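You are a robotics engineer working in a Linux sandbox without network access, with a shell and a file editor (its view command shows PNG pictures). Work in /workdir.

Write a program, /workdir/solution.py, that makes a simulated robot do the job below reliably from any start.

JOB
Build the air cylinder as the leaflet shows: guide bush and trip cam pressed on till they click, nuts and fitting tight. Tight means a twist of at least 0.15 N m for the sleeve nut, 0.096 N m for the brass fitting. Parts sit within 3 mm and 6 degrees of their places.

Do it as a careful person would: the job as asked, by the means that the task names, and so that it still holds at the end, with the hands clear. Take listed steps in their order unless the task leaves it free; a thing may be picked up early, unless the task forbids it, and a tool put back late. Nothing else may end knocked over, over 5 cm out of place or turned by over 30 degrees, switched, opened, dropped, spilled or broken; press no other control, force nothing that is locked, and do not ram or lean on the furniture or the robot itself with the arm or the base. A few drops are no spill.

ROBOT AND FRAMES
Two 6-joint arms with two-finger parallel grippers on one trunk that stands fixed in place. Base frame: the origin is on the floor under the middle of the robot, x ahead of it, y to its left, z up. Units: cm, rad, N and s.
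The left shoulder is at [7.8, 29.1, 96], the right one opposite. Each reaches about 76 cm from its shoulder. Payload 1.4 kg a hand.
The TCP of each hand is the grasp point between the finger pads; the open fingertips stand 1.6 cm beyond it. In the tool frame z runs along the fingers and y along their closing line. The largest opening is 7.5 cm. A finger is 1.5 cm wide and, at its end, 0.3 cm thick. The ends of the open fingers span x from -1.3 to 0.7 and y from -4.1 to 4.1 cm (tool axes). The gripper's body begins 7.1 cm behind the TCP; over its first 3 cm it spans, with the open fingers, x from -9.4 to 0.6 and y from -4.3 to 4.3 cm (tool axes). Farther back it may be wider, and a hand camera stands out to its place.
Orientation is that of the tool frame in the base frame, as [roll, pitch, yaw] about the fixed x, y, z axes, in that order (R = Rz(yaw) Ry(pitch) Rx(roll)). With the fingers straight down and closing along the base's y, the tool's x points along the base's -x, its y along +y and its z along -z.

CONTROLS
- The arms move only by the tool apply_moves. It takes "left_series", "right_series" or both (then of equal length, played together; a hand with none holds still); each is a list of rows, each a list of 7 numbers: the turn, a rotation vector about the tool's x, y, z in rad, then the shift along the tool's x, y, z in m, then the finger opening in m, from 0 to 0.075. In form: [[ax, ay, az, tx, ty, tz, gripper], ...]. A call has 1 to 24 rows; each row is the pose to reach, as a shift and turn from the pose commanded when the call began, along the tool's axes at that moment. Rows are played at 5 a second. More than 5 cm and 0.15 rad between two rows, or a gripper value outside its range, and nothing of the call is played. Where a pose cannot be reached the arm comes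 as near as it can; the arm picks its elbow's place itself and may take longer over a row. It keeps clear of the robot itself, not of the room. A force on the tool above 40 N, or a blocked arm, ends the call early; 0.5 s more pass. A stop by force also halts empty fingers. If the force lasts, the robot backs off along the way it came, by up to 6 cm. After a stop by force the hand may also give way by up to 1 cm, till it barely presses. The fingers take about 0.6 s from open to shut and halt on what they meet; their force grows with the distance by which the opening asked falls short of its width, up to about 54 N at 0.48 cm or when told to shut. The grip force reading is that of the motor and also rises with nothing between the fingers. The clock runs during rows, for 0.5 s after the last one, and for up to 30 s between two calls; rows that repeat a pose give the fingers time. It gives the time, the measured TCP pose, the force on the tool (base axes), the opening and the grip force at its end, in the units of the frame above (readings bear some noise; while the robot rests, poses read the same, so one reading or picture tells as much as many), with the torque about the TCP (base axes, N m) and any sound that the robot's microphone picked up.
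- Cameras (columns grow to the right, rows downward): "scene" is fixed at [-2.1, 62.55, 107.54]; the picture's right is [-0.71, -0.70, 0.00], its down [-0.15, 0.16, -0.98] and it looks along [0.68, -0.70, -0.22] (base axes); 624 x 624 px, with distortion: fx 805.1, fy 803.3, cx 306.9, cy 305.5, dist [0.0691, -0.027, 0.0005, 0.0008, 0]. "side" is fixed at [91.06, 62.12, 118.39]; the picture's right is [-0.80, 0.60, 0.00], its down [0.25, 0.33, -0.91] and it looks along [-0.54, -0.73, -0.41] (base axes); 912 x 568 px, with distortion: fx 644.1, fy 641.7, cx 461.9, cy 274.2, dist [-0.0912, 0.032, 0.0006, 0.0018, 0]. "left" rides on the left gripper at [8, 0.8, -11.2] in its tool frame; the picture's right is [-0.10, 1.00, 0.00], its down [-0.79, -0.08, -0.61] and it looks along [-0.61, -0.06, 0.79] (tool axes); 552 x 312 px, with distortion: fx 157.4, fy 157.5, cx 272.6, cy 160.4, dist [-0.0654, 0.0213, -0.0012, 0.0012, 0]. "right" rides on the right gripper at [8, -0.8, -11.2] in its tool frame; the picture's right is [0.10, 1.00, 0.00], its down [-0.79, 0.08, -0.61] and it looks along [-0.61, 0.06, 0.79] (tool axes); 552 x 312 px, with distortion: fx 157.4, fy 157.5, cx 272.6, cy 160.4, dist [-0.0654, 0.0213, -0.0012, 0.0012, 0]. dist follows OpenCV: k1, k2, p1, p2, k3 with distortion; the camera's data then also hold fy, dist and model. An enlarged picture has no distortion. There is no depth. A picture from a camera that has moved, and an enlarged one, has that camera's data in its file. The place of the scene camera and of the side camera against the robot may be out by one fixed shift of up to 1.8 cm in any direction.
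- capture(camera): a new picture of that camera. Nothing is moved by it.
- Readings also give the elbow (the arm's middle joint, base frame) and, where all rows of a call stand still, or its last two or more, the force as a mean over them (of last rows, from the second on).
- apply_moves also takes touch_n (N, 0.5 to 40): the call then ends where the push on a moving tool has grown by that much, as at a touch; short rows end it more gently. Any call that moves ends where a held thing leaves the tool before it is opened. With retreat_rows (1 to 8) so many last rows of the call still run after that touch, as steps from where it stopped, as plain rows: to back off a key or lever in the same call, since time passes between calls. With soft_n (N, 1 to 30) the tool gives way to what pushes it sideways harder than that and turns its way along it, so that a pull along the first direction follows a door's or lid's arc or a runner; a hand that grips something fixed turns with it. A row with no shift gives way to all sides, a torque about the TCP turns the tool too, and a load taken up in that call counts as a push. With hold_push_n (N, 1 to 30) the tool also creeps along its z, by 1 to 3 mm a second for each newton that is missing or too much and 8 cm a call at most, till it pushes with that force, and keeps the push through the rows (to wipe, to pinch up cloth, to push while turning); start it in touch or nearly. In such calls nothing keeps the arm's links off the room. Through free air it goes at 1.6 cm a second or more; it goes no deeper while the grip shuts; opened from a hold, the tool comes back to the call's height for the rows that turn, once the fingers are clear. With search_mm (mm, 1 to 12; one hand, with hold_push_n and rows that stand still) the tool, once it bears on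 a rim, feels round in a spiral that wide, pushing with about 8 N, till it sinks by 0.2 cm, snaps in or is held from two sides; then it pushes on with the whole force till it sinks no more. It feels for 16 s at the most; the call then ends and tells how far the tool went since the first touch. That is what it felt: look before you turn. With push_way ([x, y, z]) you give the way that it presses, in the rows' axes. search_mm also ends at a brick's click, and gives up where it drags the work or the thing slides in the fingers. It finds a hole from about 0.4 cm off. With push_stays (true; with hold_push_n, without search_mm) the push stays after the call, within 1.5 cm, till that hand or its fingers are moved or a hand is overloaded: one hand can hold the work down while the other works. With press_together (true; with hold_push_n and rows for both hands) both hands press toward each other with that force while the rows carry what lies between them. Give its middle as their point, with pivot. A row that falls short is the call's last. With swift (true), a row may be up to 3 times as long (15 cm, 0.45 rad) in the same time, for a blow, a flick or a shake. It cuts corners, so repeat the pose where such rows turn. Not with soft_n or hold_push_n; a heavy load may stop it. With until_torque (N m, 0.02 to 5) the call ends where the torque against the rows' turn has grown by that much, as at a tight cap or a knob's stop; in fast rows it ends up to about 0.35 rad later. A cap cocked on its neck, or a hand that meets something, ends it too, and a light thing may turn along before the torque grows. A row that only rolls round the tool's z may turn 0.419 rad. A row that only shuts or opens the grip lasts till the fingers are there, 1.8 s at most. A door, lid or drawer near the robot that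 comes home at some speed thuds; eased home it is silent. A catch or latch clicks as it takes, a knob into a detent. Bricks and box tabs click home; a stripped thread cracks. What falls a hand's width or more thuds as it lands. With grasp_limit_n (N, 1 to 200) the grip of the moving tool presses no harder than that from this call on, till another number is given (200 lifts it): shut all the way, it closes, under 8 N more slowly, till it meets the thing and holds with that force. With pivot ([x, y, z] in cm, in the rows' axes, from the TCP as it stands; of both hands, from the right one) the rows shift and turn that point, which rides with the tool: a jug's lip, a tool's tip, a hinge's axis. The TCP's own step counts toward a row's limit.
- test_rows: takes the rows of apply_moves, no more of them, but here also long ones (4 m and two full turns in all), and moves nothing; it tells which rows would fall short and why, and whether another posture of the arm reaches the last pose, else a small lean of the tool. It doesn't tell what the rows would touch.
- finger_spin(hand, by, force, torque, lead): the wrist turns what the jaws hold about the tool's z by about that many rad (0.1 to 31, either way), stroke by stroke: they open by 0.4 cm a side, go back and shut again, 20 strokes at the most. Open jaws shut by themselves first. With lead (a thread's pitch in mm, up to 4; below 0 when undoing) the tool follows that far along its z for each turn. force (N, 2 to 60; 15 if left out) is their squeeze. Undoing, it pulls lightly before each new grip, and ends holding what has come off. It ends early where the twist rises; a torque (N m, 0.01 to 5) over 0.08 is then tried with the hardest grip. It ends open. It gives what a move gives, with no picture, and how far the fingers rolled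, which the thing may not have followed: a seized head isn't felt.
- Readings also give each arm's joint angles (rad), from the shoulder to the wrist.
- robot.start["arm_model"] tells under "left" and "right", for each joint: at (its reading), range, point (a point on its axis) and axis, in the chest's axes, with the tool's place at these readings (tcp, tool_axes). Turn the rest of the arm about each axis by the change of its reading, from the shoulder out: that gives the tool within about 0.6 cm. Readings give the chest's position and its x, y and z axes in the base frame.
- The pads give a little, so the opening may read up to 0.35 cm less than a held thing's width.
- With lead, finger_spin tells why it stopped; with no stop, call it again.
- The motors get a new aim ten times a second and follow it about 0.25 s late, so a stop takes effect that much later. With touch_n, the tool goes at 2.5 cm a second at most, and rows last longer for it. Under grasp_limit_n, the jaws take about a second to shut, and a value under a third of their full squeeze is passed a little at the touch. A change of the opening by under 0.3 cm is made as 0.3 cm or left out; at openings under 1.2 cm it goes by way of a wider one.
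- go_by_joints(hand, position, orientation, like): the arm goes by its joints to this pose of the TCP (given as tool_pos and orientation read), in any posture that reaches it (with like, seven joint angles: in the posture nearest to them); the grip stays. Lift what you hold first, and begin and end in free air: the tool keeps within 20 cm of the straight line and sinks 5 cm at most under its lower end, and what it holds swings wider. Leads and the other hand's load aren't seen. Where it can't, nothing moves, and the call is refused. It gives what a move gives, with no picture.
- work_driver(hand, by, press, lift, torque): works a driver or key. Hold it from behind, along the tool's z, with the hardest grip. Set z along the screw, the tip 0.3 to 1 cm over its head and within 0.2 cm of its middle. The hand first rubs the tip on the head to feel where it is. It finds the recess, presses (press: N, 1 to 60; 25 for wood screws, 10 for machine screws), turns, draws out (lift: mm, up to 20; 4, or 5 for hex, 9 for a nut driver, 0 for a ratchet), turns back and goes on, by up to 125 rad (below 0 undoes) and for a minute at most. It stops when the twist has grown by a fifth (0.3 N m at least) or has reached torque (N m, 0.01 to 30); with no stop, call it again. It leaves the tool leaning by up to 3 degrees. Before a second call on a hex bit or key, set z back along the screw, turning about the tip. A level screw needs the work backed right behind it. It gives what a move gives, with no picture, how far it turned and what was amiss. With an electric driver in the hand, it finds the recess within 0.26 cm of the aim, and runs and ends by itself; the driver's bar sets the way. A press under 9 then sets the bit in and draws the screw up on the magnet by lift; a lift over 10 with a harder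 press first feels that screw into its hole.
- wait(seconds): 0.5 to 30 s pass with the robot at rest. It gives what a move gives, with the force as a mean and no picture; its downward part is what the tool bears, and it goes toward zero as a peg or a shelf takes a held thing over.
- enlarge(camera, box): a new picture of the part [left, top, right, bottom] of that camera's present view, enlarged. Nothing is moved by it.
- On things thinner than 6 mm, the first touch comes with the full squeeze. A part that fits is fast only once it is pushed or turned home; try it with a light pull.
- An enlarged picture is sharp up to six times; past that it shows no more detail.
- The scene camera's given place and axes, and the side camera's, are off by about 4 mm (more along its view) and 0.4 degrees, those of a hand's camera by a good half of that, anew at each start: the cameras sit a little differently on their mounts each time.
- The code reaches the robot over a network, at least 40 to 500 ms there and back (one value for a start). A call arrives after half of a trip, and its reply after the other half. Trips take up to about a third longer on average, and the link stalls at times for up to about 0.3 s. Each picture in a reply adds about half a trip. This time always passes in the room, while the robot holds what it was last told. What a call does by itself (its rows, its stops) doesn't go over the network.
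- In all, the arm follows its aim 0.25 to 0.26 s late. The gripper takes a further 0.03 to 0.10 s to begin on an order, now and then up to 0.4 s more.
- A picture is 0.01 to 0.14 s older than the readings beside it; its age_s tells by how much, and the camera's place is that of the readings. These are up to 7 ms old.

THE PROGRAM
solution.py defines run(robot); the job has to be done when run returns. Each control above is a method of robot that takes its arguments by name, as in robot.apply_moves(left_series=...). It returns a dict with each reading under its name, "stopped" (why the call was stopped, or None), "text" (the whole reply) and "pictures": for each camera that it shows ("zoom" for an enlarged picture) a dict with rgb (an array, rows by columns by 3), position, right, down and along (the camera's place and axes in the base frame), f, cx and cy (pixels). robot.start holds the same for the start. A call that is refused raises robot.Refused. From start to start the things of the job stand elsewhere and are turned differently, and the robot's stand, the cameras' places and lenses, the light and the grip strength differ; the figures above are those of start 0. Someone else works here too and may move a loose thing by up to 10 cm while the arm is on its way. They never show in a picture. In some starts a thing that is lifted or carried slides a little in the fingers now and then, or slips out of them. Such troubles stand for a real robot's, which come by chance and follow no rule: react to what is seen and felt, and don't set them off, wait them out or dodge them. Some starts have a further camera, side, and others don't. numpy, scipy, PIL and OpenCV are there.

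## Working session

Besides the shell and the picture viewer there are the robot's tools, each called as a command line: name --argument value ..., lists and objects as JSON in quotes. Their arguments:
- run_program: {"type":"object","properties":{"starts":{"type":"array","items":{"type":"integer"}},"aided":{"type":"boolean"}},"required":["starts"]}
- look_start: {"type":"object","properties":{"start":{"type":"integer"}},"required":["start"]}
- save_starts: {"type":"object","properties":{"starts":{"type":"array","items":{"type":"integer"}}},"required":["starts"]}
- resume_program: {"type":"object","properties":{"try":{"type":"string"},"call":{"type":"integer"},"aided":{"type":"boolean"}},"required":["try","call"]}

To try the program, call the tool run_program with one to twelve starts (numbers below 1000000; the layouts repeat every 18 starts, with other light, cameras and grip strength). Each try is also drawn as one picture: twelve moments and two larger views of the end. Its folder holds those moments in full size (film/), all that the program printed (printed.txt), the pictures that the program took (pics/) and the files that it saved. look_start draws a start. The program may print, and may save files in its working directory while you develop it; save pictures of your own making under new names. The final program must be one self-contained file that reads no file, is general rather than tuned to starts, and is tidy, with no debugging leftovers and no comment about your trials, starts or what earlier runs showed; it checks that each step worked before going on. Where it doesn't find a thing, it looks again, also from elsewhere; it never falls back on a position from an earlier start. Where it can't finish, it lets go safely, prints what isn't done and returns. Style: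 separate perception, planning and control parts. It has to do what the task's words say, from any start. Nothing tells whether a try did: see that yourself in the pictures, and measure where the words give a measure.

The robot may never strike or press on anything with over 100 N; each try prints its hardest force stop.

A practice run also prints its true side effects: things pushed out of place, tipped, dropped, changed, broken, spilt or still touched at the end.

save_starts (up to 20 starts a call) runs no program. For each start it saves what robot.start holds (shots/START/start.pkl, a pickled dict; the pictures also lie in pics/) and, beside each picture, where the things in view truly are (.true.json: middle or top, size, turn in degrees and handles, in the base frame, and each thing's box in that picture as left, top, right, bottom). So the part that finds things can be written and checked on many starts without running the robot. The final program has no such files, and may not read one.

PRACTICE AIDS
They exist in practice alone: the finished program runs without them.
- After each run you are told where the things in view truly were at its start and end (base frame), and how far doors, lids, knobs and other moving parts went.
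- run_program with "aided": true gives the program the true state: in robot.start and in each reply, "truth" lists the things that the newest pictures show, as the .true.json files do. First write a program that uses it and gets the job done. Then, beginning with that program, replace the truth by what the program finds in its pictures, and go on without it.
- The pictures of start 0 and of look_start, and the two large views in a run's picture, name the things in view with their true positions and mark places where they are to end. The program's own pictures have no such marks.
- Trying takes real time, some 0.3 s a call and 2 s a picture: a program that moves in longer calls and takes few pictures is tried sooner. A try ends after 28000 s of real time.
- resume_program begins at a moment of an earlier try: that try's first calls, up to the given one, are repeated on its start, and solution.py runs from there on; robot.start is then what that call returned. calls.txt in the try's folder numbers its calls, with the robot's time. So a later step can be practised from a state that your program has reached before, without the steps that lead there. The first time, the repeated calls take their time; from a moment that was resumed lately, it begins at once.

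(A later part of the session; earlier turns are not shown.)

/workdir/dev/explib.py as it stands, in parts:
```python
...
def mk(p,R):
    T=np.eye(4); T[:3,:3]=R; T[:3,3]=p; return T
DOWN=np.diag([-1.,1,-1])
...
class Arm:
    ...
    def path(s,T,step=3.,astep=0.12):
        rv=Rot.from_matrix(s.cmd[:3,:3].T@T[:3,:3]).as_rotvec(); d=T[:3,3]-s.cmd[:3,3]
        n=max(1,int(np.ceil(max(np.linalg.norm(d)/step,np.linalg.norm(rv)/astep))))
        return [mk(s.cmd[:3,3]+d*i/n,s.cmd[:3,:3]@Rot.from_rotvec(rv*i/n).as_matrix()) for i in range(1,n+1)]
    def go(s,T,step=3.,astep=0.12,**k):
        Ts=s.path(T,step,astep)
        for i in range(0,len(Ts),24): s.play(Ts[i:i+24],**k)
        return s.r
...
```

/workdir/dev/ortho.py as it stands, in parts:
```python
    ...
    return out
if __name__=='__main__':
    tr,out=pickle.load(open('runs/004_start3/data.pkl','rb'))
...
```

View /tmp/a.png

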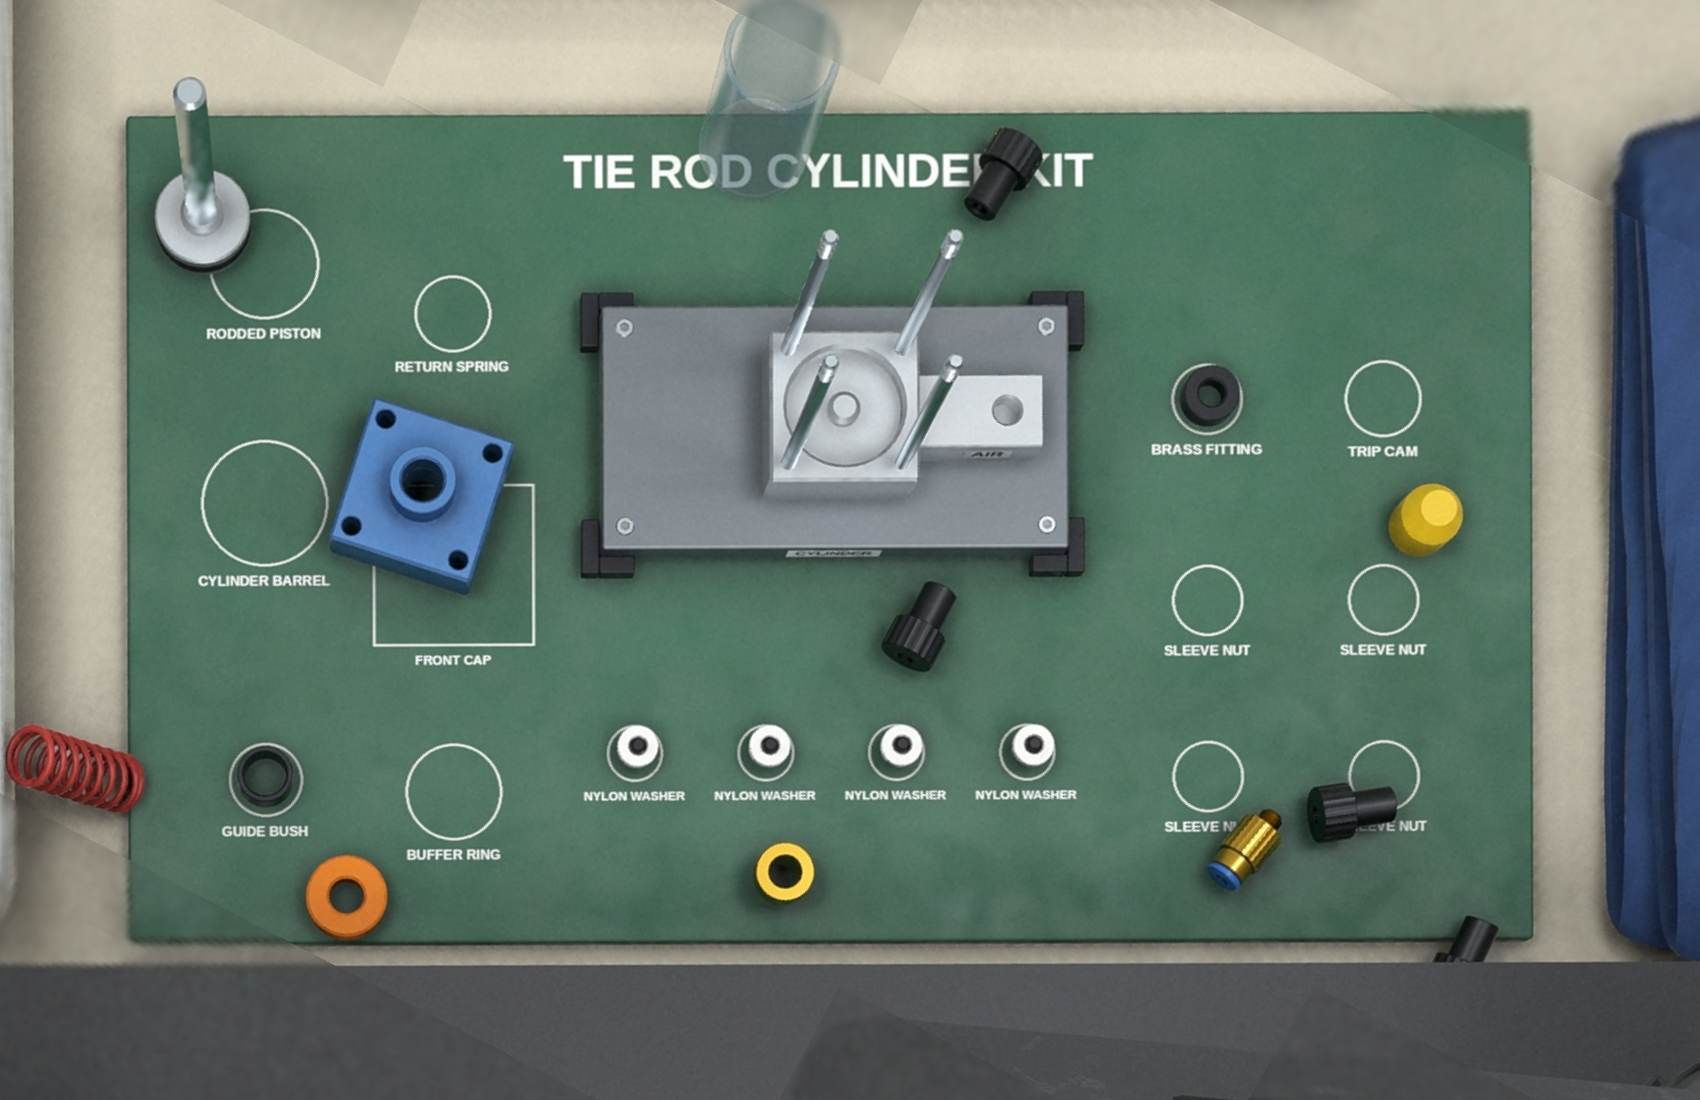

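```bash
cd /workdir && cat > dev/calib.py <<'EOF'
"""Offline tools: parametric edge models and bundle adjustment."""
import pickle, glob, numpy as np, cv2
from PIL import Image
from scipy.spatial.transform import Rotation as Rot
from scipy.ndimage import gaussian_filter1d
from scipy.optimize import least_squares
np.set_printoptions(precision=3,suppress=True,linewidth=200)
OFF=0.5
def campose(p,o=np.zeros(3)):
    R=np.array([p['right'],p['down'],p['along']]).T; U,_,V=np.linalg.svd(R)
    T=np.eye(4); T[:3,:3]=U@V; T[:3,3]=np.array(p['position'])-o; return T
def proj(p,T,X,off=None):
    off=OFF if off is None else off
    Y=(X-T[:3,3])@T[:3,:3]; x=Y[...,0]/Y[...,2]; y=Y[...,1]/Y[...,2]
    if 'dist' in p:
        k1,k2,p1,p2,k3=p['dist']; r2=x*x+y*y; s=1+k1*r2+k2*r2*r2
        x,y=x*s+2*p1*x*y+p2*(r2+2*x*x), y*s+p1*(r2+2*y*y)+2*p2*x*y
    return np.stack([p['f']*x+p['cx']-off,p.get('fy',p['f'])*y+p['cy']-off],-1)
def nudge(T,d):
    T=T.copy(); T[:3,:3]=Rot.from_rotvec(d[3:]).as_matrix()@T[:3,:3]; T[:3,3]+=d[:3]; return T
def circle(c,r,n=48):
    a=np.arange(n)*2*np.pi/n+0.01
    return np.array(c,float)+r*np.stack([np.cos(a),np.sin(a),0*a],1), np.stack([-np.sin(a),np.cos(a),0*a],1)
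def seg(a,b,n=20,m=0.06):
    a=np.array(a,float); b=np.array(b,float); t=np.linspace(m,1-m,n)[:,None]
    return a+(b-a)*t, np.tile((b-a)/np.linalg.norm(b-a),(n,1))
def measure(p,T,X,D,ridge,S,sig=1.0,thr=4):
    u=proj(p,T,X); t=proj(p,T,X+D*0.01)-u; t/=np.linalg.norm(t,axis=1,keepdims=True)+1e-12; n=np.stack([-t[:,1],t[:,0]],1)
    s=np.arange(-S-4*sig,S+4*sig+.01,0.25); H,W=p['rgb'].shape[:2]
    P=0
    for k in (-1,0,1):
        g=(u[:,None]+n[:,None]*s[None,:,None]+k*t[:,None]).astype(np.float32)
        P=P+cv2.remap(p['rgb'].astype(np.float32),g[...,0],g[...,1],cv2.INTER_LINEAR)/3
    if ridge: r=-gaussian_filter1d(P[...,0],sig*4,axis=1,order=2)*16*sig*sig
    else: r=np.linalg.norm(gaussian_filter1d(P,sig*4,axis=1,order=1),axis=2)*4
    pk=np.zeros_like(r,bool); pk[:,1:-1]=(r[:,1:-1]>r[:,:-2])&(r[:,1:-1]>=r[:,2:]); pk&=np.abs(s)<=S
    sc=np.where(pk,r*np.exp(-0.5*(s/(S*0.6))**2),0); i=np.clip(sc.argmax(1),1,len(s)-2); j=np.arange(len(i))
    a,b,c=r[j,i-1],r[j,i],r[j,i+1]; o=s[i]+0.25*0.5*(a-c)/np.minimum(a-2*b+c,-1e-9)
    ok=(sc[j,i]>0)&(b>thr)&(u[:,0]>S+3)&(u[:,0]<W-S-4)&(u[:,1]>S+3)&(u[:,1]<H-S-4)&(((X-T[:3,3])@T[:3,2])>1)
    return u+n*o[:,None],n,ok
MAT=dict(piston=(7,22.5,2.18),spring=(5,15,1.5),barrel=(-2.5,22.5,2.5),bush=(-13.5,22.5,1.44),ring=(-14,15,1.9),
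 w0=(-12.5,7.8,1.1),w1=(-12.5,2.6,1.1),w2=(-12.5,-2.6,1.1),w3=(-12.5,-7.8,1.1),fit=(1.6,-15,1.4),cam=(1.6,-22,1.5),
 n0=(-6.4,-15,1.4),n1=(-6.4,-22,1.4),n2=(-13.4,-15,1.4),n3=(-13.4,-22,1.4),cap=(-5,15,3.2))
def matmodel(v):
    out=[]
    for k,(x,y,r) in zip(MAT,np.reshape(v,(-1,3))):
        if k=='cap':
            c=[(x-r,y-r,0),(x+r,y-r,0),(x+r,y+r,0),(x-r,y+r,0)]
            out+=[seg(c[i],c[(i+1)%4],12) for i in range(4)]
        else: out.append(circle((x,y,0),r,32))
    return np.concatenate([o[0] for o in out]),np.concatenate([o[1] for o in out])
def overlay(p,T,X,scale=1,col=(255,0,255),im=None):
    if im is None: im=cv2.resize(p['rgb'],None,fx=scale,fy=scale,interpolation=cv2.INTER_CUBIC)
    for u in (proj(p,T,X)+0.5)*scale-0.5:
        if abs(u).max()<1e4: cv2.circle(im,(int(round(u[0]*16)),int(round(u[1]*16))),10,col,-1,cv2.LINE_AA,4)
    return im
def coarse(p,T,X):
    g=p['rgb'][...,0].astype(np.float32); r=np.clip(cv2.GaussianBlur(g,(0,0),1)-cv2.medianBlur(p['rgb'][...,0].copy(),9),0,20); r=cv2.GaussianBlur(r,(0,0),1.2)
    u=proj(p,T,X); best=(-1,)
    for du in range(-26,27):
        for dv in range(-26,27):
            q=(u+[du,dv]).astype(np.float32); s=cv2.remap(r,q[None,:,0],q[None,:,1],cv2.INTER_LINEAR).sum()
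            if s>best[0]: best=(s,du,dv)
    d=np.linalg.norm(T[:3,3]); return nudge(T,np.r_[-(T[:3,0]*best[1]+T[:3,1]*best[2])*d/p['f'],0,0,0])
def fitcam(ps,T,X,D,Ss):
    for S in Ss:
        M=[(p,)+measure(p,T,X,D,True,S,max(0.9,p['f']/np.linalg.norm(T[:3,3])*0.04)) for p in ps]
        f=lambda d: np.concatenate([((proj(p,nudge(T,d),X[ok])-m[ok])*n[ok]).sum(1) for p,m,n,ok in M]+[d[:3]/5])
        r=least_squares(f,np.zeros(6),loss='cauchy',f_scale=S/6,x_scale=[1,1,1,.01,.01,.01]); T=nudge(T,r.x)
    return T,np.median(np.abs(r.fun)),len(r.fun)
EOF
cat > /tmp/c1.py <<'EOF'
import sys; sys.path.insert(0,'dev')
from calib import *
X,D=matmodel(list(MAT.values())); cams=[]
for f in sorted(glob.glob('runs/004_*/data.pkl')):
    tr,out=pickle.load(open(f,'rb'))
    o=np.mean([t['centre'] for t in tr if 'washer' in t['name']],0)+[12.5,0,-1.1]
    for cam in ('scene','side'):
        ps=[p for c,p,_ in out if c==cam]; T0=campose(ps[0],o)
        T=coarse(ps[0],T0,X); T,e,n=fitcam(ps[:1],T,X,D,[4,3,2])
        Tw=T; T,e2,n2=fitcam(ps[1:],T,X,D,[8,5,3,2])
        print(f[9:16],cam,'res %.2f %d %.2f %d'%(e,n,e2,n2),T[:3,3]-T0[:3,3],np.degrees(Rot.from_matrix(T[:3,:3]@T0[:3,:3].T).as_rotvec()),'wide-zoom px',(proj(ps[0],Tw,X)-proj(ps[0],T,X)).mean(0))
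        cams.append(dict(name=f[9:16]+cam,ps=ps,T=T,T0=T0,o=o,truth=tr,e=e2))
pickle.dump(cams,open('dev/cams.pkl','wb'))
EOF
python3 /tmp/c1.py
```

```text
start10 scene res 0.22 498 0.45 814 [-0.721  0.234 -0.434] [-0.22   0.017  0.026] wide-zoom px [0.069 0.124]
start10 side res 0.23 480 0.32 1319 [-1.151  0.037 -0.686] [-0.085 -0.037  0.212] wide-zoom px [ 0.031 -0.03 ]
start11 scene res 0.25 511 0.47 830 [-1.081 -0.74  -0.249] [ 0.389  0.222 -0.293] wide-zoom px [0.134 0.055]
start11 side res 0.28 454 0.30 1434 [-1.129 -0.607 -0.3  ] [-0.069 -0.041 -0.018] wide-zoom px [ 0.081 -0.054]
start13 scene res 0.26 502 0.39 839 [ 0.24  -1.452 -0.219] [ 0.043 -0.27  -0.041] wide-zoom px [-0.011  0.081]
start13 side res 0.33 423 0.33 1368 [ 0.047 -1.482 -0.133] [-0.392  0.035  0.089] wide-zoom px [0.026 0.   ]
start14 scene res 0.23 495 0.46 795 [-0.03   0.972 -1.109] [ 0.155  0.053 -0.016] wide-zoom px [0.048 0.071]
start14 side res 0.17 176 0.25 402 [-0.879  0.462 -0.646] [ 0.214 -0.318  0.497] wide-zoom px [0.052 0.051]
start16 scene res 0.26 497 0.37 1004 [ 1.176  0.993 -0.617] [ 0.184 -0.237  0.333] wide-zoom px [-0.03   0.076]
start16 side res 0.21 146 0.47 289 [ 1.494  0.075 -0.184] [ 0.285  0.445 -0.549] wide-zoom px [0.124 0.633]
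start3/ scene res 0.26 507 0.50 773 [ 0.03  -1.112 -0.841] [ 0.175  0.298 -0.078] wide-zoom px [ 0.023 -0.007]
start3/ side res 0.23 483 0.49 992 [-0.478 -0.185 -0.97 ] [-0.271 -0.201 -0.136] wide-zoom px [-0.006  0.021]
start4/ scene res 0.26 503 0.43 796 [-1.194 -0.906 -0.173] [ 0.211 -0.605  0.081] wide-zoom px [0.124 0.059]
start4/ side res 0.26 374 0.35 1021 [-0.988 -1.233 -0.574] [ 0.203 -0.174  0.144] wide-zoom px [-0.008 -0.065]
start5/ scene res 0.26 502 0.43 788 [ 0.782 -0.462 -0.487] [ 0.431 -0.027  0.153] wide-zoom px [0.128 0.06 ]
start5/ side res 0.23 477 0.30 1425 [ 0.719 -0.138 -0.335] [ 0.006 -0.165  0.269] wide-zoom px [ 0.027 -0.053]
start7/ scene res 0.24 470 0.37 915 [-0.462  0.542  0.025] [ 0.249 -0.03   0.007] wide-zoom px [0.079 0.123]
start7/ side res 0.27 306 0.34 918 [-0.726  0.72  -0.12 ] [ 0.138 -0.251  0.298] wide-zoom px [0.252 0.005]
start9/ scene res 0.26 494 0.44 766 [-0.854  0.275  0.058] [ 0.182 -0.634 -0.286] wide-zoom px [0.111 0.043]
start9/ side res 0.35 61 0.60 122 [ 4.613  3.064 -4.776] [-1.378  0.085 -1.261] wide-zoom px [-0.125 -1.104]
```

```bash
cd /workdir && cat > /tmp/c2.py <<'EOF'
import sys; sys.path.insert(0,'dev')
from calib import *
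cams=[c for c in pickle.load(open('dev/cams.pkl','rb')) if c['name'] not in('start9/side','start16side','start14side')]
v=np.ravel(list(MAT.values())).astype(float)
for it in range(5):
    X,D=matmodel(v)
    M=[(p,c['T'])+measure(p,c['T'],X,D,True,2.5,max(0.9,p['f']/np.linalg.norm(c['T'][:3,3])*0.04)) for c in cams for p in c['ps'][1:]]
    def f(v):
        X,_=matmodel(v); return np.concatenate([((proj(p,T,X[ok])-m[ok])*n[ok]).sum(1) for p,T,m,n,ok in M])
    r=least_squares(f,v,loss='cauchy',f_scale=0.3); v=r.x; print(np.median(abs(r.fun)))
    X,D=matmodel(v)
    for c in cams: c['T'],_,_=fitcam(c['ps'][1:],c['T'],X,D,[2.5])
for k,a in zip(MAT,v.reshape(-1,3)): print(k,a)
print('along err',np.mean([(c['T'][:3,3]-c['T0'][:3,3])@c['T'][:3,2] for c in cams]), np.mean([(c['T'][:3,3]-c['T0'][:3,3]) for c in cams],0))
pickle.dump(cams,open('dev/cams2.pkl','wb'))
W=Image.new('RGB',(1872,1200))
for i,c in enumerate([c for c in cams if c['name'] in ('start11side','start10side','start5/side','start13side')]):
    W.paste(Image.fromarray(c['ps'][4]['rgb']),((i%2)*920,(i//2)*600))
W.save('/tmp/a.png')
EOF
python3 /tmp/c2.py
```

```text
0.1626266961562455
0.08400678350920625
0.07805062616031297
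0.0739356132088144
0.0705720170306752
piston [ 7.007 22.533  2.149]
spring [ 5.009 15.018  1.477]
barrel [-2.516 22.523  2.471]
bush [-13.531  22.5     1.423]
ring [-14.021  15.016   1.874]
w0 [-12.498   7.808   1.074]
w1 [-12.487   2.596   1.079]
w2 [-12.475  -2.603   1.08 ]
w3 [-12.463  -7.816   1.076]
fit [  1.568 -14.999   1.367]
cam [  1.583 -22.004   1.477]
n0 [ -6.433 -15.007   1.367]
n1 [ -6.418 -22.01    1.367]
n2 [-13.448 -15.011   1.367]
n3 [-13.433 -22.016   1.367]
cap [-4.992 15.008  3.177]
along err 0.2564308209665659 [-0.304 -0.264 -0.493]
```

View /tmp/a.png

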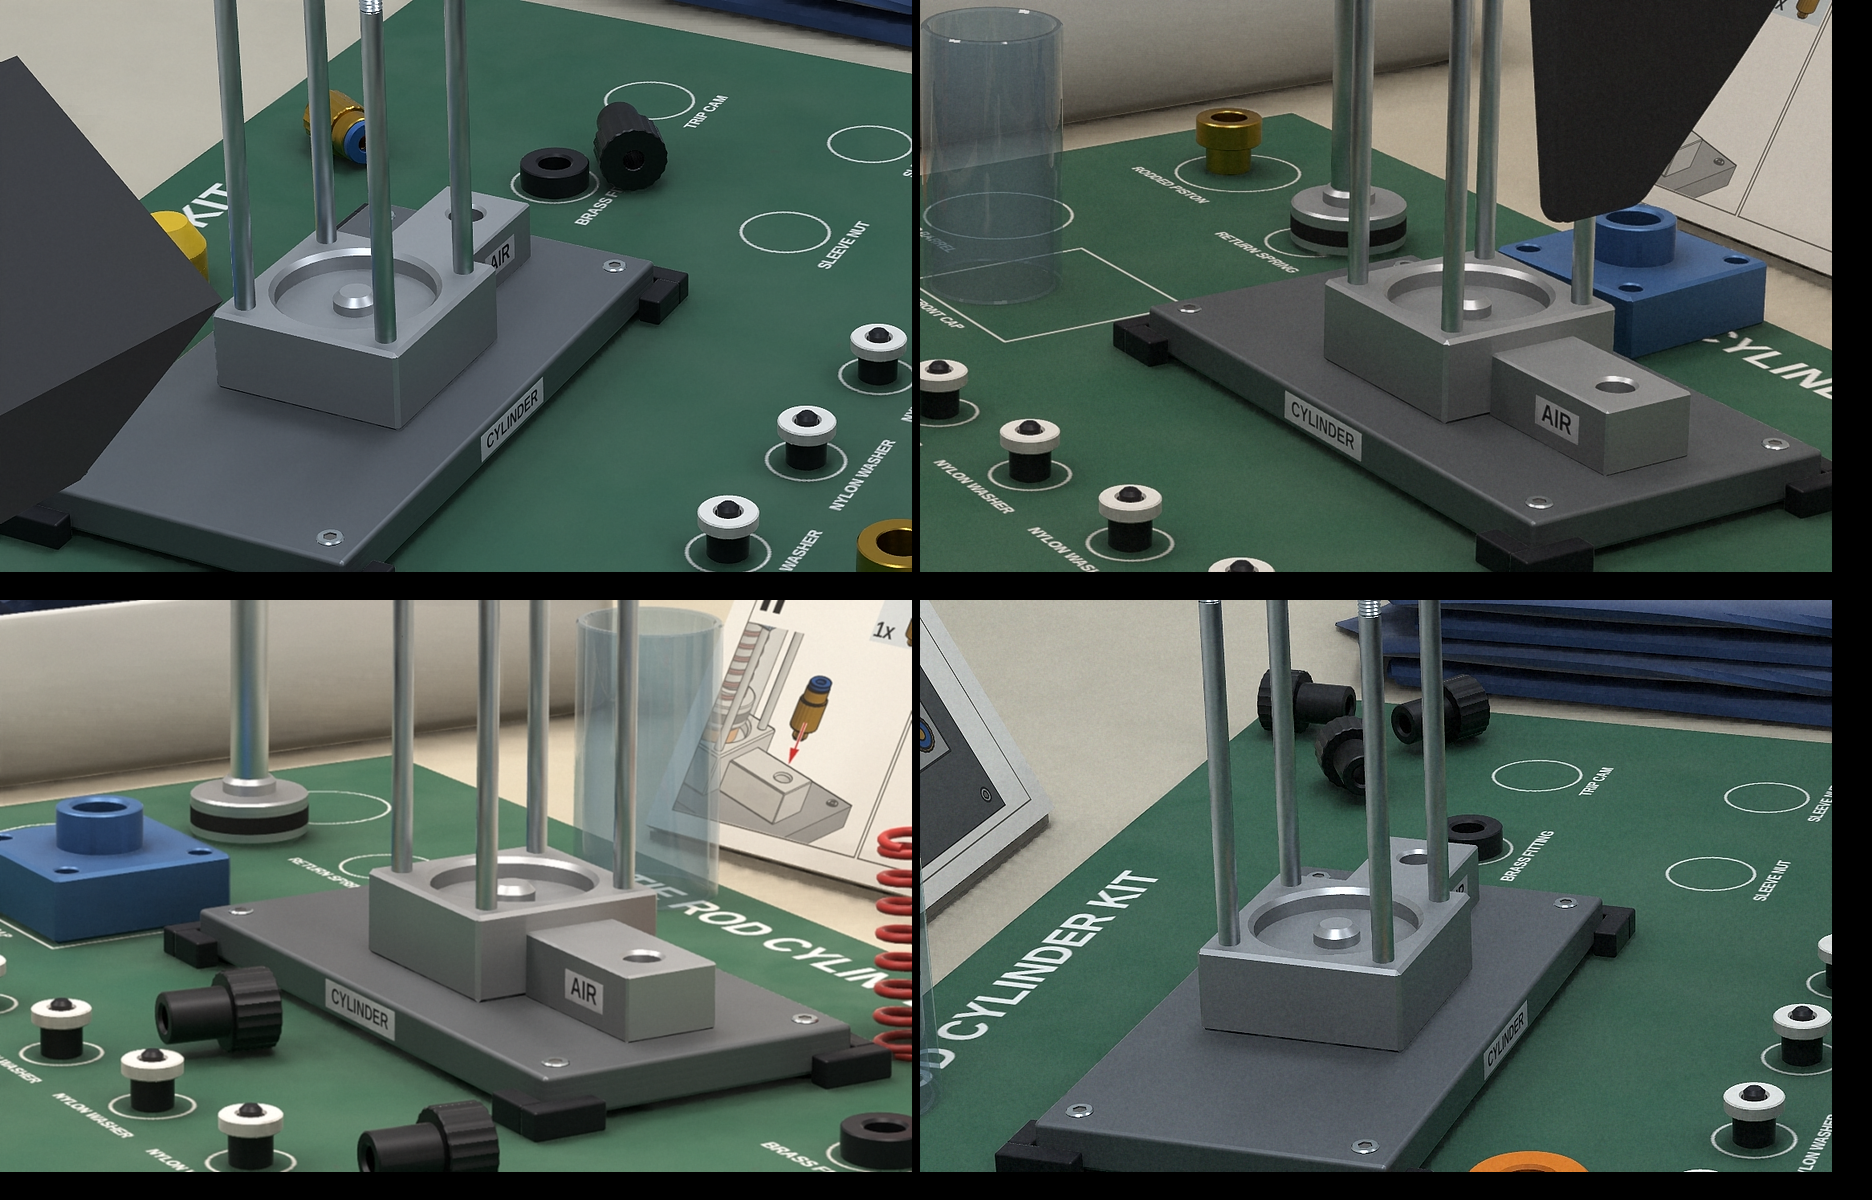

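```bash
cd /workdir && cat > dev/e3.py <<'EOF'
import cv2
def project(p,X):
    R=np.array([p['right'],p['down'],p['along']]); Y=(np.asarray(X,float)-p['position'])@R.T
    K=np.array([[p['f'],0,p['cx']],[0,p.get('fy',p['f']),p['cy']],[0,0,1.]])
    return cv2.projectPoints(Y.reshape(-1,1,3),np.zeros(3),np.zeros(3),K,np.array(p.get('dist',[0]*5),float))[0].reshape(-1,2)
def run(robot):
    t0=time.time()
    L=Arm(robot,'left'); R=Arm(robot,'right')
    L.go(mk([20,32,106],DOWN)); R.go(mk([20,-32,106],DOWN))
    w=[t['centre'] for t in robot.start['truth'] if 'washer' in t['name']]
    c=np.mean(w,0)+[8,0,0]
    out=[]
    for cam in ('scene','side'):
        r=robot.capture(camera=cam); p=r['pictures'][cam]; out.append((cam,p,'wide'))
        H,W=p['rgb'].shape[:2]
        jobs=[(c+[0,dy,0],14,'tile') for dy in (-19,0,19)]+[(c+[4.5,0,3],0,'block'),(c+[4.5,0,11],0,'rods'),(c+[4.5,-6,2],0,'port')]
        jobs+=[(np.array(t['centre']),0,t) for t in robot.start['truth'] if 'washer' not in t['name']]+[(np.array(w[1]),0,'washer')]
        for X,half,name in jobs:
            u=project(p,X)[0]; h=half*p['f']/np.linalg.norm(X-p['position'])*1.1
            if not(0<u[0]<W and 0<u[1]<H): continue
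            hx,hy=(h,h) if half else (W/12,H/12)
            b=[max(0,u[0]-hx),max(0,u[1]-hy),min(W,u[0]+hx),min(H,u[1]+hy)]
            try:
                r=robot.enlarge(camera=cam,box=[int(x) for x in b]); out.append((cam,r['pictures']['zoom'],name))
            except robot.Refused as e: print(e)
    pickle.dump((robot.start['truth'],out),open('data.pkl','wb'))
EOF
cat dev/explib.py dev/e3.py > solution.py
```

```text
(no output)
```

run_program --starts '[0,13,11]' --aided true

```text
start 0: the program ran to its end; ended at 29 s after 42 calls; force stops 0; side effects: none; picture: runs/005_start0/film.png
truly, at the start (base frame, cm): buffer ring middle [42.3, 17.9, 75.3], turned -109.0 degrees; cylinder barrel middle [51.5, 25.0, 79.0], turned -35.0 degrees; rodded piston middle [71.1, 12.4, 81.0], turned -96.0 degrees; return spring middle [68.8, 2.8, 77.8], turned -57.0 degrees; front cap middle [65.3, 26.4, 76.4], turned 15.0 degrees; nylon washer middle [46.6, 8.8, 75.9], turned -90.0 degrees; nylon washer middle [46.6, 3.6, 75.9], turned -90.0 degrees; nylon washer middle [46.6, -1.6, 75.9], turned -90.0 degrees; nylon washer middle [46.6, -6.8, 75.9], turned -90.0 degrees; guide bush middle [51.8, 18.8, 75.7], turned 175.0 degrees; sleeve nut middle [52.6, -13.0, 75.9], turned -133.0 degrees; sleeve nut middle [41.9, 2.6, 75.9], turned -62.0 degrees; sleeve nut middle [67.3, -15.7, 75.9], turned -155.0 degrees; sleeve nut middle [41.8, -21.5, 75.9], turned -164.0 degrees; trip cam middle [35.6, -5.9, 75.2], turned 131.0 degrees; brass fitting middle [39.8, -11.3, 75.7], turned -85.0 degrees
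truly, at the end (base frame, cm): buffer ring middle [42.3, 17.9, 75.3], turned -109.0 degrees; cylinder barrel middle [51.5, 25.0, 79.0], turned -35.0 degrees; rodded piston middle [71.1, 12.4, 81.0], turned -96.0 degrees; return spring middle [68.8, 2.8, 77.8], turned -57.0 degrees; front cap middle [65.3, 26.4, 76.4], turned 15.0 degrees; nylon washer middle [46.6, 8.8, 75.9], turned -90.0 degrees; nylon washer middle [46.6, 3.6, 75.9], turned -90.0 degrees; nylon washer middle [46.6, -1.6, 75.9], turned -90.0 degrees; nylon washer middle [46.6, -6.8, 75.9], turned -90.0 degrees; guide bush middle [51.8, 18.8, 75.7], turned 175.0 degrees; sleeve nut middle [52.6, -13.0, 75.9], turned -133.0 degrees; sleeve nut middle [41.9, 2.6, 75.9], turned -62.0 degrees; sleeve nut middle [67.3, -15.7, 75.9], turned -155.0 degrees; sleeve nut middle [41.8, -21.5, 75.9], turned -164.0 degrees; trip cam middle [35.6, -5.9, 75.2], turned 131.0 degrees; brass fitting middle [39.8, -11.3, 75.7], turned -85.0 degrees

start 13: the program ran to its end; ended at 21 s after 42 calls; force stops 0; side effects: none; picture: runs/005_start13/film.png
truly, at the start (base frame, cm): buffer ring middle [41.9, -11.9, 75.3], turned -44.0 degrees; cylinder barrel middle [69.4, -5.3, 79.0], turned -180.0 degrees; rodded piston middle [62.4, 6.8, 81.0], turned -47.0 degrees; return spring middle [66.7, -22.3, 77.8], turned -157.0 degrees; front cap middle [54.1, 1.0, 76.4], turned -90.0 degrees; nylon washer middle [46.6, -6.2, 75.9], turned -90.0 degrees; nylon washer middle [46.6, -11.4, 75.9], turned -90.0 degrees; nylon washer middle [46.6, -16.6, 75.9], turned -90.0 degrees; nylon washer middle [46.6, -21.8, 75.9], turned -90.0 degrees; guide bush middle [35.4, 9.8, 74.9], turned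 -79.0 degrees; sleeve nut middle [45.2, -2.8, 75.9], turned -5.0 degrees; sleeve nut middle [50.3, -13.3, 75.9], turned 164.0 degrees; sleeve nut middle [49.1, -26.0, 75.9], turned 167.0 degrees; sleeve nut middle [46.1, -33.4, 75.9], turned 44.0 degrees; trip cam middle [56.8, -38.9, 76.0], turned -123.0 degrees; brass fitting middle [70.1, -26.6, 75.7], turned -53.0 degrees
truly, at the end (base frame, cm): buffer ring middle [41.9, -11.9, 75.3], turned -44.0 degrees; cylinder barrel middle [69.4, -5.3, 79.0], turned -180.0 degrees; rodded piston middle [62.4, 6.8, 81.0], turned -47.0 degrees; return spring middle [66.7, -22.3, 77.8], turned -157.0 degrees; front cap middle [54.1, 1.0, 76.4], turned -90.0 degrees; nylon washer middle [46.6, -6.2, 75.9], turned -90.0 degrees; nylon washer middle [46.6, -11.4, 75.9], turned -90.0 degrees; nylon washer middle [46.6, -16.6, 75.9], turned -90.0 degrees; nylon washer middle [46.6, -21.8, 75.9], turned -90.0 degrees; guide bush middle [35.4, 9.8, 74.9], turned -79.0 degrees; sleeve nut middle [45.2, -2.8, 75.9], turned -5.0 degrees; sleeve nut middle [50.3, -13.3, 75.9], turned 164.0 degrees; sleeve nut middle [49.1, -26.0, 75.9], turned 167.0 degrees; sleeve nut middle [46.1, -33.4, 75.9], turned 44.0 degrees; trip cam middle [56.8, -38.9, 76.0], turned -123.0 degrees; brass fitting middle [70.1, -26.6, 75.7], turned -53.0 degrees

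start 11: the program ran to its end; ended at 13 s after 42 calls; force stops 0; side effects: none; picture: runs/005_start11/film.png
truly, at the start (base frame, cm): buffer ring middle [45.0, 22.7, 75.3], turned -72.0 degrees; cylinder barrel middle [48.2, 12.7, 79.0], turned -68.0 degrees; rodded piston middle [60.2, 10.5, 81.0], turned 162.0 degrees; return spring middle [36.5, 15.8, 77.8], turned 153.0 degrees; front cap middle [63.6, 0.4, 76.4], turned 95.0 degrees; nylon washer middle [41.6, 3.8, 75.9], turned -90.0 degrees; nylon washer middle [41.6, -1.4, 75.9], turned -90.0 degrees; nylon washer middle [41.6, -6.6, 75.9], turned -90.0 degrees; nylon washer middle [41.6, -11.8, 75.9], turned -90.0 degrees; guide bush middle [61.1, 19.1, 75.7], turned -129.0 degrees; sleeve nut middle [37.6, 2.3, 75.9], turned 7.0 degrees; sleeve nut middle [36.0, -21.0, 75.9], turned 92.0 degrees; sleeve nut middle [31.8, -4.5, 75.5], turned -150.0 degrees; sleeve nut middle [61.1, -17.4, 75.9], turned 0.0 degrees; trip cam middle [36.0, -13.4, 76.0], turned -112.0 degrees; brass fitting middle [57.3, -22.4, 75.7], turned 146.0 degrees
truly, at the end (base frame, cm): buffer ring middle [45.0, 22.7, 75.3], turned -72.0 degrees; cylinder barrel middle [48.2, 12.7, 79.0], turned -68.0 degrees; rodded piston middle [60.2, 10.5, 81.0], turned 162.0 degrees; return spring middle [36.5, 15.8, 77.8], turned 153.0 degrees; front cap middle [63.6, 0.4, 76.4], turned 95.0 degrees; nylon washer middle [41.6, 3.8, 75.9], turned -90.0 degrees; nylon washer middle [41.6, -1.4, 75.9], turned -90.0 degrees; nylon washer middle [41.6, -6.6, 75.9], turned -90.0 degrees; nylon washer middle [41.6, -11.8, 75.9], turned -90.0 degrees; guide bush middle [61.1, 19.1, 75.7], turned -129.0 degrees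; sleeve nut middle [37.6, 2.3, 75.9], turned 7.0 degrees; sleeve nut middle [36.0, -21.0, 75.9], turned 92.0 degrees; sleeve nut middle [31.8, -4.5, 75.5], turned -150.0 degrees; sleeve nut middle [61.1, -17.4, 75.9], turned 0.0 degrees; trip cam middle [36.0, -13.4, 76.0], turned -112.0 degrees; brass fitting middle [57.3, -22.4, 75.7], turned 146.0 degrees
```

```bash
cd /workdir && python3 - <<'EOF'
import re
s=open('dev/calib.py').read()
a=s.index('MAT=dict'); b=s.index('def matmodel')
s=s[:a]+'''MAT=dict(piston=(7,22.5,2.145),spring=(5,15,1.475),barrel=(-2.5,22.5,2.47),bush=(-13.5,22.5,1.42),ring=(-14,15,1.872),
 w0=(-12.5,7.8,1.075),w1=(-12.5,2.6,1.075),w2=(-12.5,-2.6,1.075),w3=(-12.5,-7.8,1.075),fit=(1.5,-15,1.365),cam=(1.5,-22,1.475),
 n0=(-6.5,-15,1.365),n1=(-6.5,-22,1.365),n2=(-13.5,-15,1.365),n3=(-13.5,-22,1.365),cap=(-5,15,3.172))
'''+s[b:]
open('dev/calib.py','w').write(s)
EOF
cat > /tmp/c3.py <<'EOF'
import sys; sys.path.insert(0,'dev')
from calib import *
X,D=matmodel(list(MAT.values())); cams=[]
for f in sorted(glob.glob('runs/005_*/data.pkl')):
    tr,out=pickle.load(open(f,'rb'))
    o=np.mean([t['centre'] for t in tr if 'washer' in t['name']],0)+[12.5,0,-1.1]
    for cam in ('scene','side'):
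        ps=[p for c,p,_ in out if c==cam]; T0=campose(ps[0],o)
        T=coarse(ps[0],T0,X); T,e,n=fitcam(ps[:1],T,X,D,[4,3,2])
        T,e2,n2=fitcam(ps[1:],T,X,D,[8,5,3,2])
        print(f[9:16],cam,'res %.2f %d %.2f %d'%(e,n,e2,n2),T[:3,3]-T0[:3,3],np.degrees(Rot.from_matrix(T[:3,:3]@T0[:3,:3].T).as_rotvec()))
        cams.append(dict(name=f[9:16]+cam,ps=ps,T=T,T0=T0,o=o,truth=tr,e=e2,tags=[n for c,p,n in out if c==cam]))
pickle.dump(cams,open('dev/cams3.pkl','wb'))
EOF
python3 /tmp/c3.py
```

```text
start0/ scene res 0.13 446 0.11 1525 [ 0.325 -1.023 -0.63 ] [-0.141 -0.286 -0.121]
start0/ side res 0.13 444 0.13 2609 [ 0.166 -0.531 -0.294] [ 0.113 -0.077  0.092]
start11 scene res 0.11 511 0.13 1851 [-1.1   -0.575 -0.512] [ 0.207  0.24  -0.348]
start11 side res 0.14 453 0.16 2774 [-1.08  -0.415 -0.501] [ 0.013 -0.035 -0.072]
start13 scene res 0.10 499 0.13 1972 [-0.12  -1.472 -0.562] [ 0.188 -0.434 -0.166]
start13 side res 0.23 421 0.12 3758 [ 0.135 -1.107 -0.425] [-0.314  0.02   0.037]
```

```bash
cd /workdir && cat > /tmp/c4.py <<'EOF'
import sys; sys.path.insert(0,'dev')
from calib import *
cams={c['name']:c for c in pickle.load(open('dev/cams3.pkl','rb'))}
def elev(c,key,idx=0,half=(2,2),s=110,ctr=None):
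    k=[i for i,t in enumerate(c['tags']) if (t['name'] if isinstance(t,dict) else t).endswith(key)][idx]
    p=c['ps'][k]; T=c['T']; X=np.array(c['tags'][k]['centre'])-c['o'] if ctr is None else np.array(ctr,float)
    v=X-T[:3,3]; v/=np.linalg.norm(v); e=np.cross(v,[0,0,1]); e/=np.linalg.norm(e); up=np.cross(e,v)
    a=np.arange(-half[0],half[0],1/s); b=np.arange(half[1],-half[1],-1/s)
    P=X+a[None,:,None]*e+b[:,None,None]*up; u=proj(p,T,P).astype(np.float32)
    im=cv2.remap(p['rgb'],u[...,0],u[...,1],cv2.INTER_CUBIC); im=(255*(im/255.)**0.7).astype(np.uint8)
    for g in np.arange(-10,10,0.5):
        x=int((g+half[0])*s); y=int((half[1]-g)*s)
        cv2.line(im,(x,0),(x,8 if g%1 else 16),(255,0,0),1); cv2.line(im,(0,y),(8 if g%1 else 16,y),(255,0,0),1)
    cv2.putText(im,'%s el%.0f'%(key,np.degrees(np.arcsin(-v[2]))),(20,30),0,0.6,(255,255,0),1); return im
if __name__=='__main__':
    A=cams['start0/scene'];B=cams['start0/side'];C=cams['start13side'];E=cams['start11side']
    rows=[[elev(A,'ring'),elev(A,'bush'),elev(A,'washer',ctr=(-12.5,2.6,1.1)),elev(E,'cam')],
      [elev(B,'ring'),elev(B,'bush'),elev(C,'bush'),elev(B,'cam')],
      [elev(A,'nut',0),elev(B,'nut',1),elev(E,'nut',2),elev(E,'nut',0)],
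      [elev(A,'fitting'),elev(B,'fitting'),elev(C,'fitting'),elev(cams['start13scene'],'fitting')]]
    Image.fromarray(np.vstack([np.hstack(r) for r in rows])).save('/tmp/a.png')
EOF
python3 /tmp/c4.py
```

```text
(no output)
```

View /tmp/a.png

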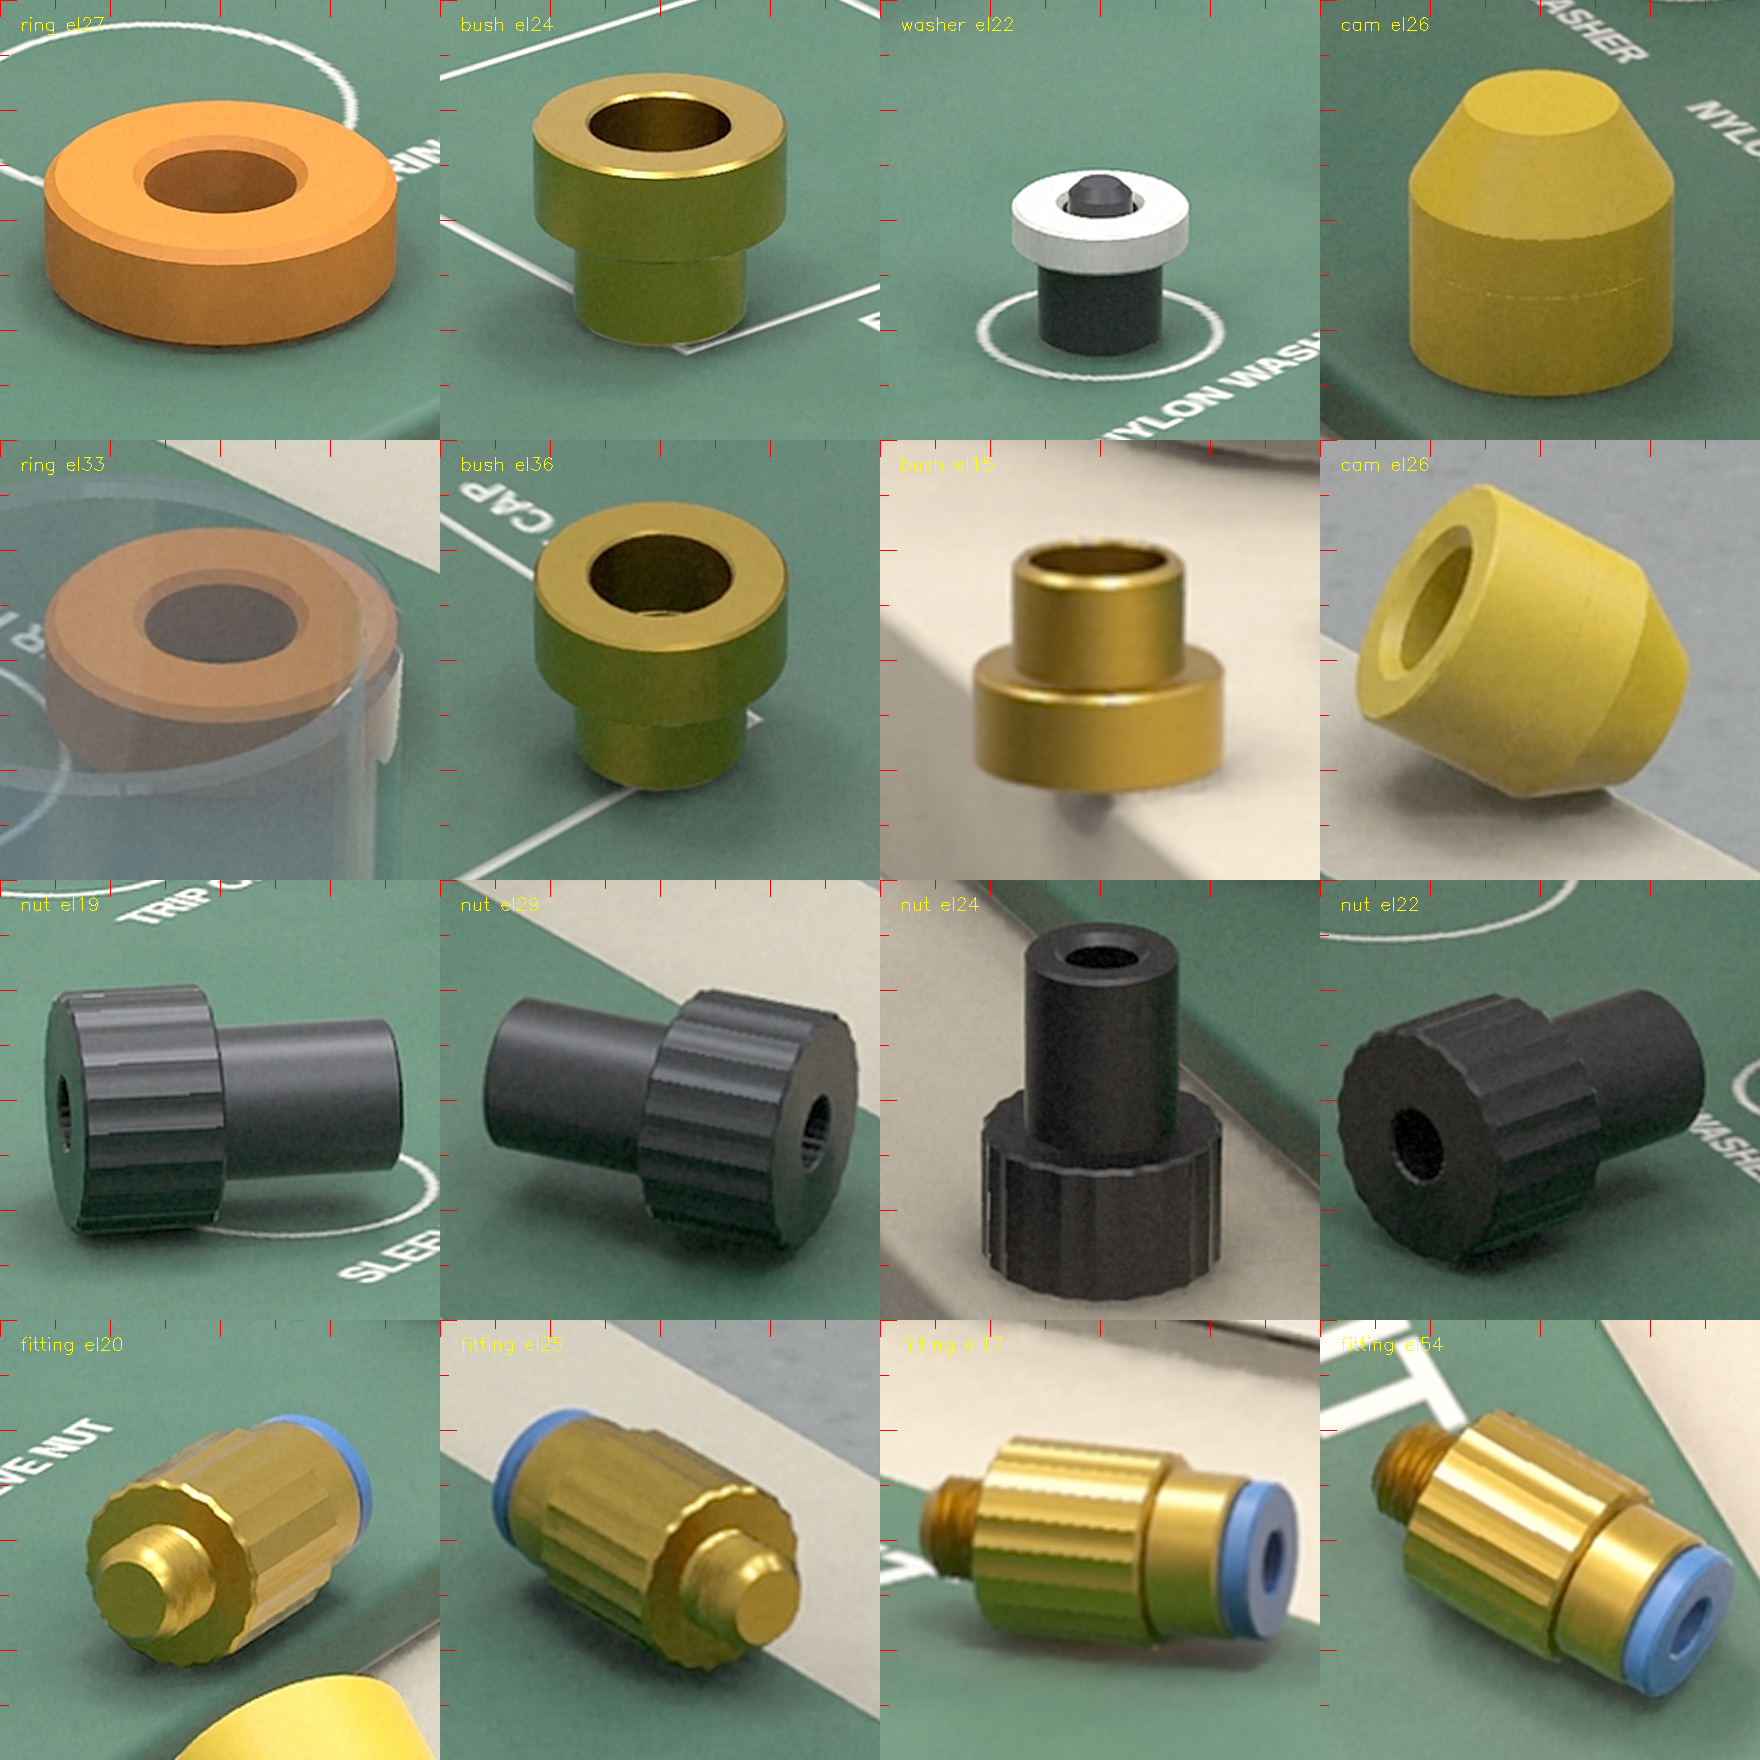

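```bash
cd /workdir && cat > /tmp/c5.py <<'EOF'
exec(open('/tmp/c4.py').read().split("if __name__")[0])
A=cams['start0/scene'];B=cams['start0/side'];C=cams['start13side'];E=cams['start11side']
r1=[elev(A,'piston',half=(2.2,7),s=70),elev(E,'piston',half=(2.2,7),s=70),elev(A,'barrel',half=(2.6,7),s=70),elev(A,'spring',half=(2,7),s=70),elev(A,'rods',half=(4,7),s=70,ctr=(0,0,9))]
r2=[elev(B,'cap',half=(4.4,4),s=100),elev(E,'block',half=(4.7,4),s=100,ctr=(0,0,3))]
a=np.hstack(r1); b=np.hstack(r2); w=min(a.shape[1],b.shape[1])
Image.fromarray(np.vstack([a[:,:w],b[:,:w]])).save('/tmp/a.png')
EOF
python3 /tmp/c5.py
```

```text
(no output)
```

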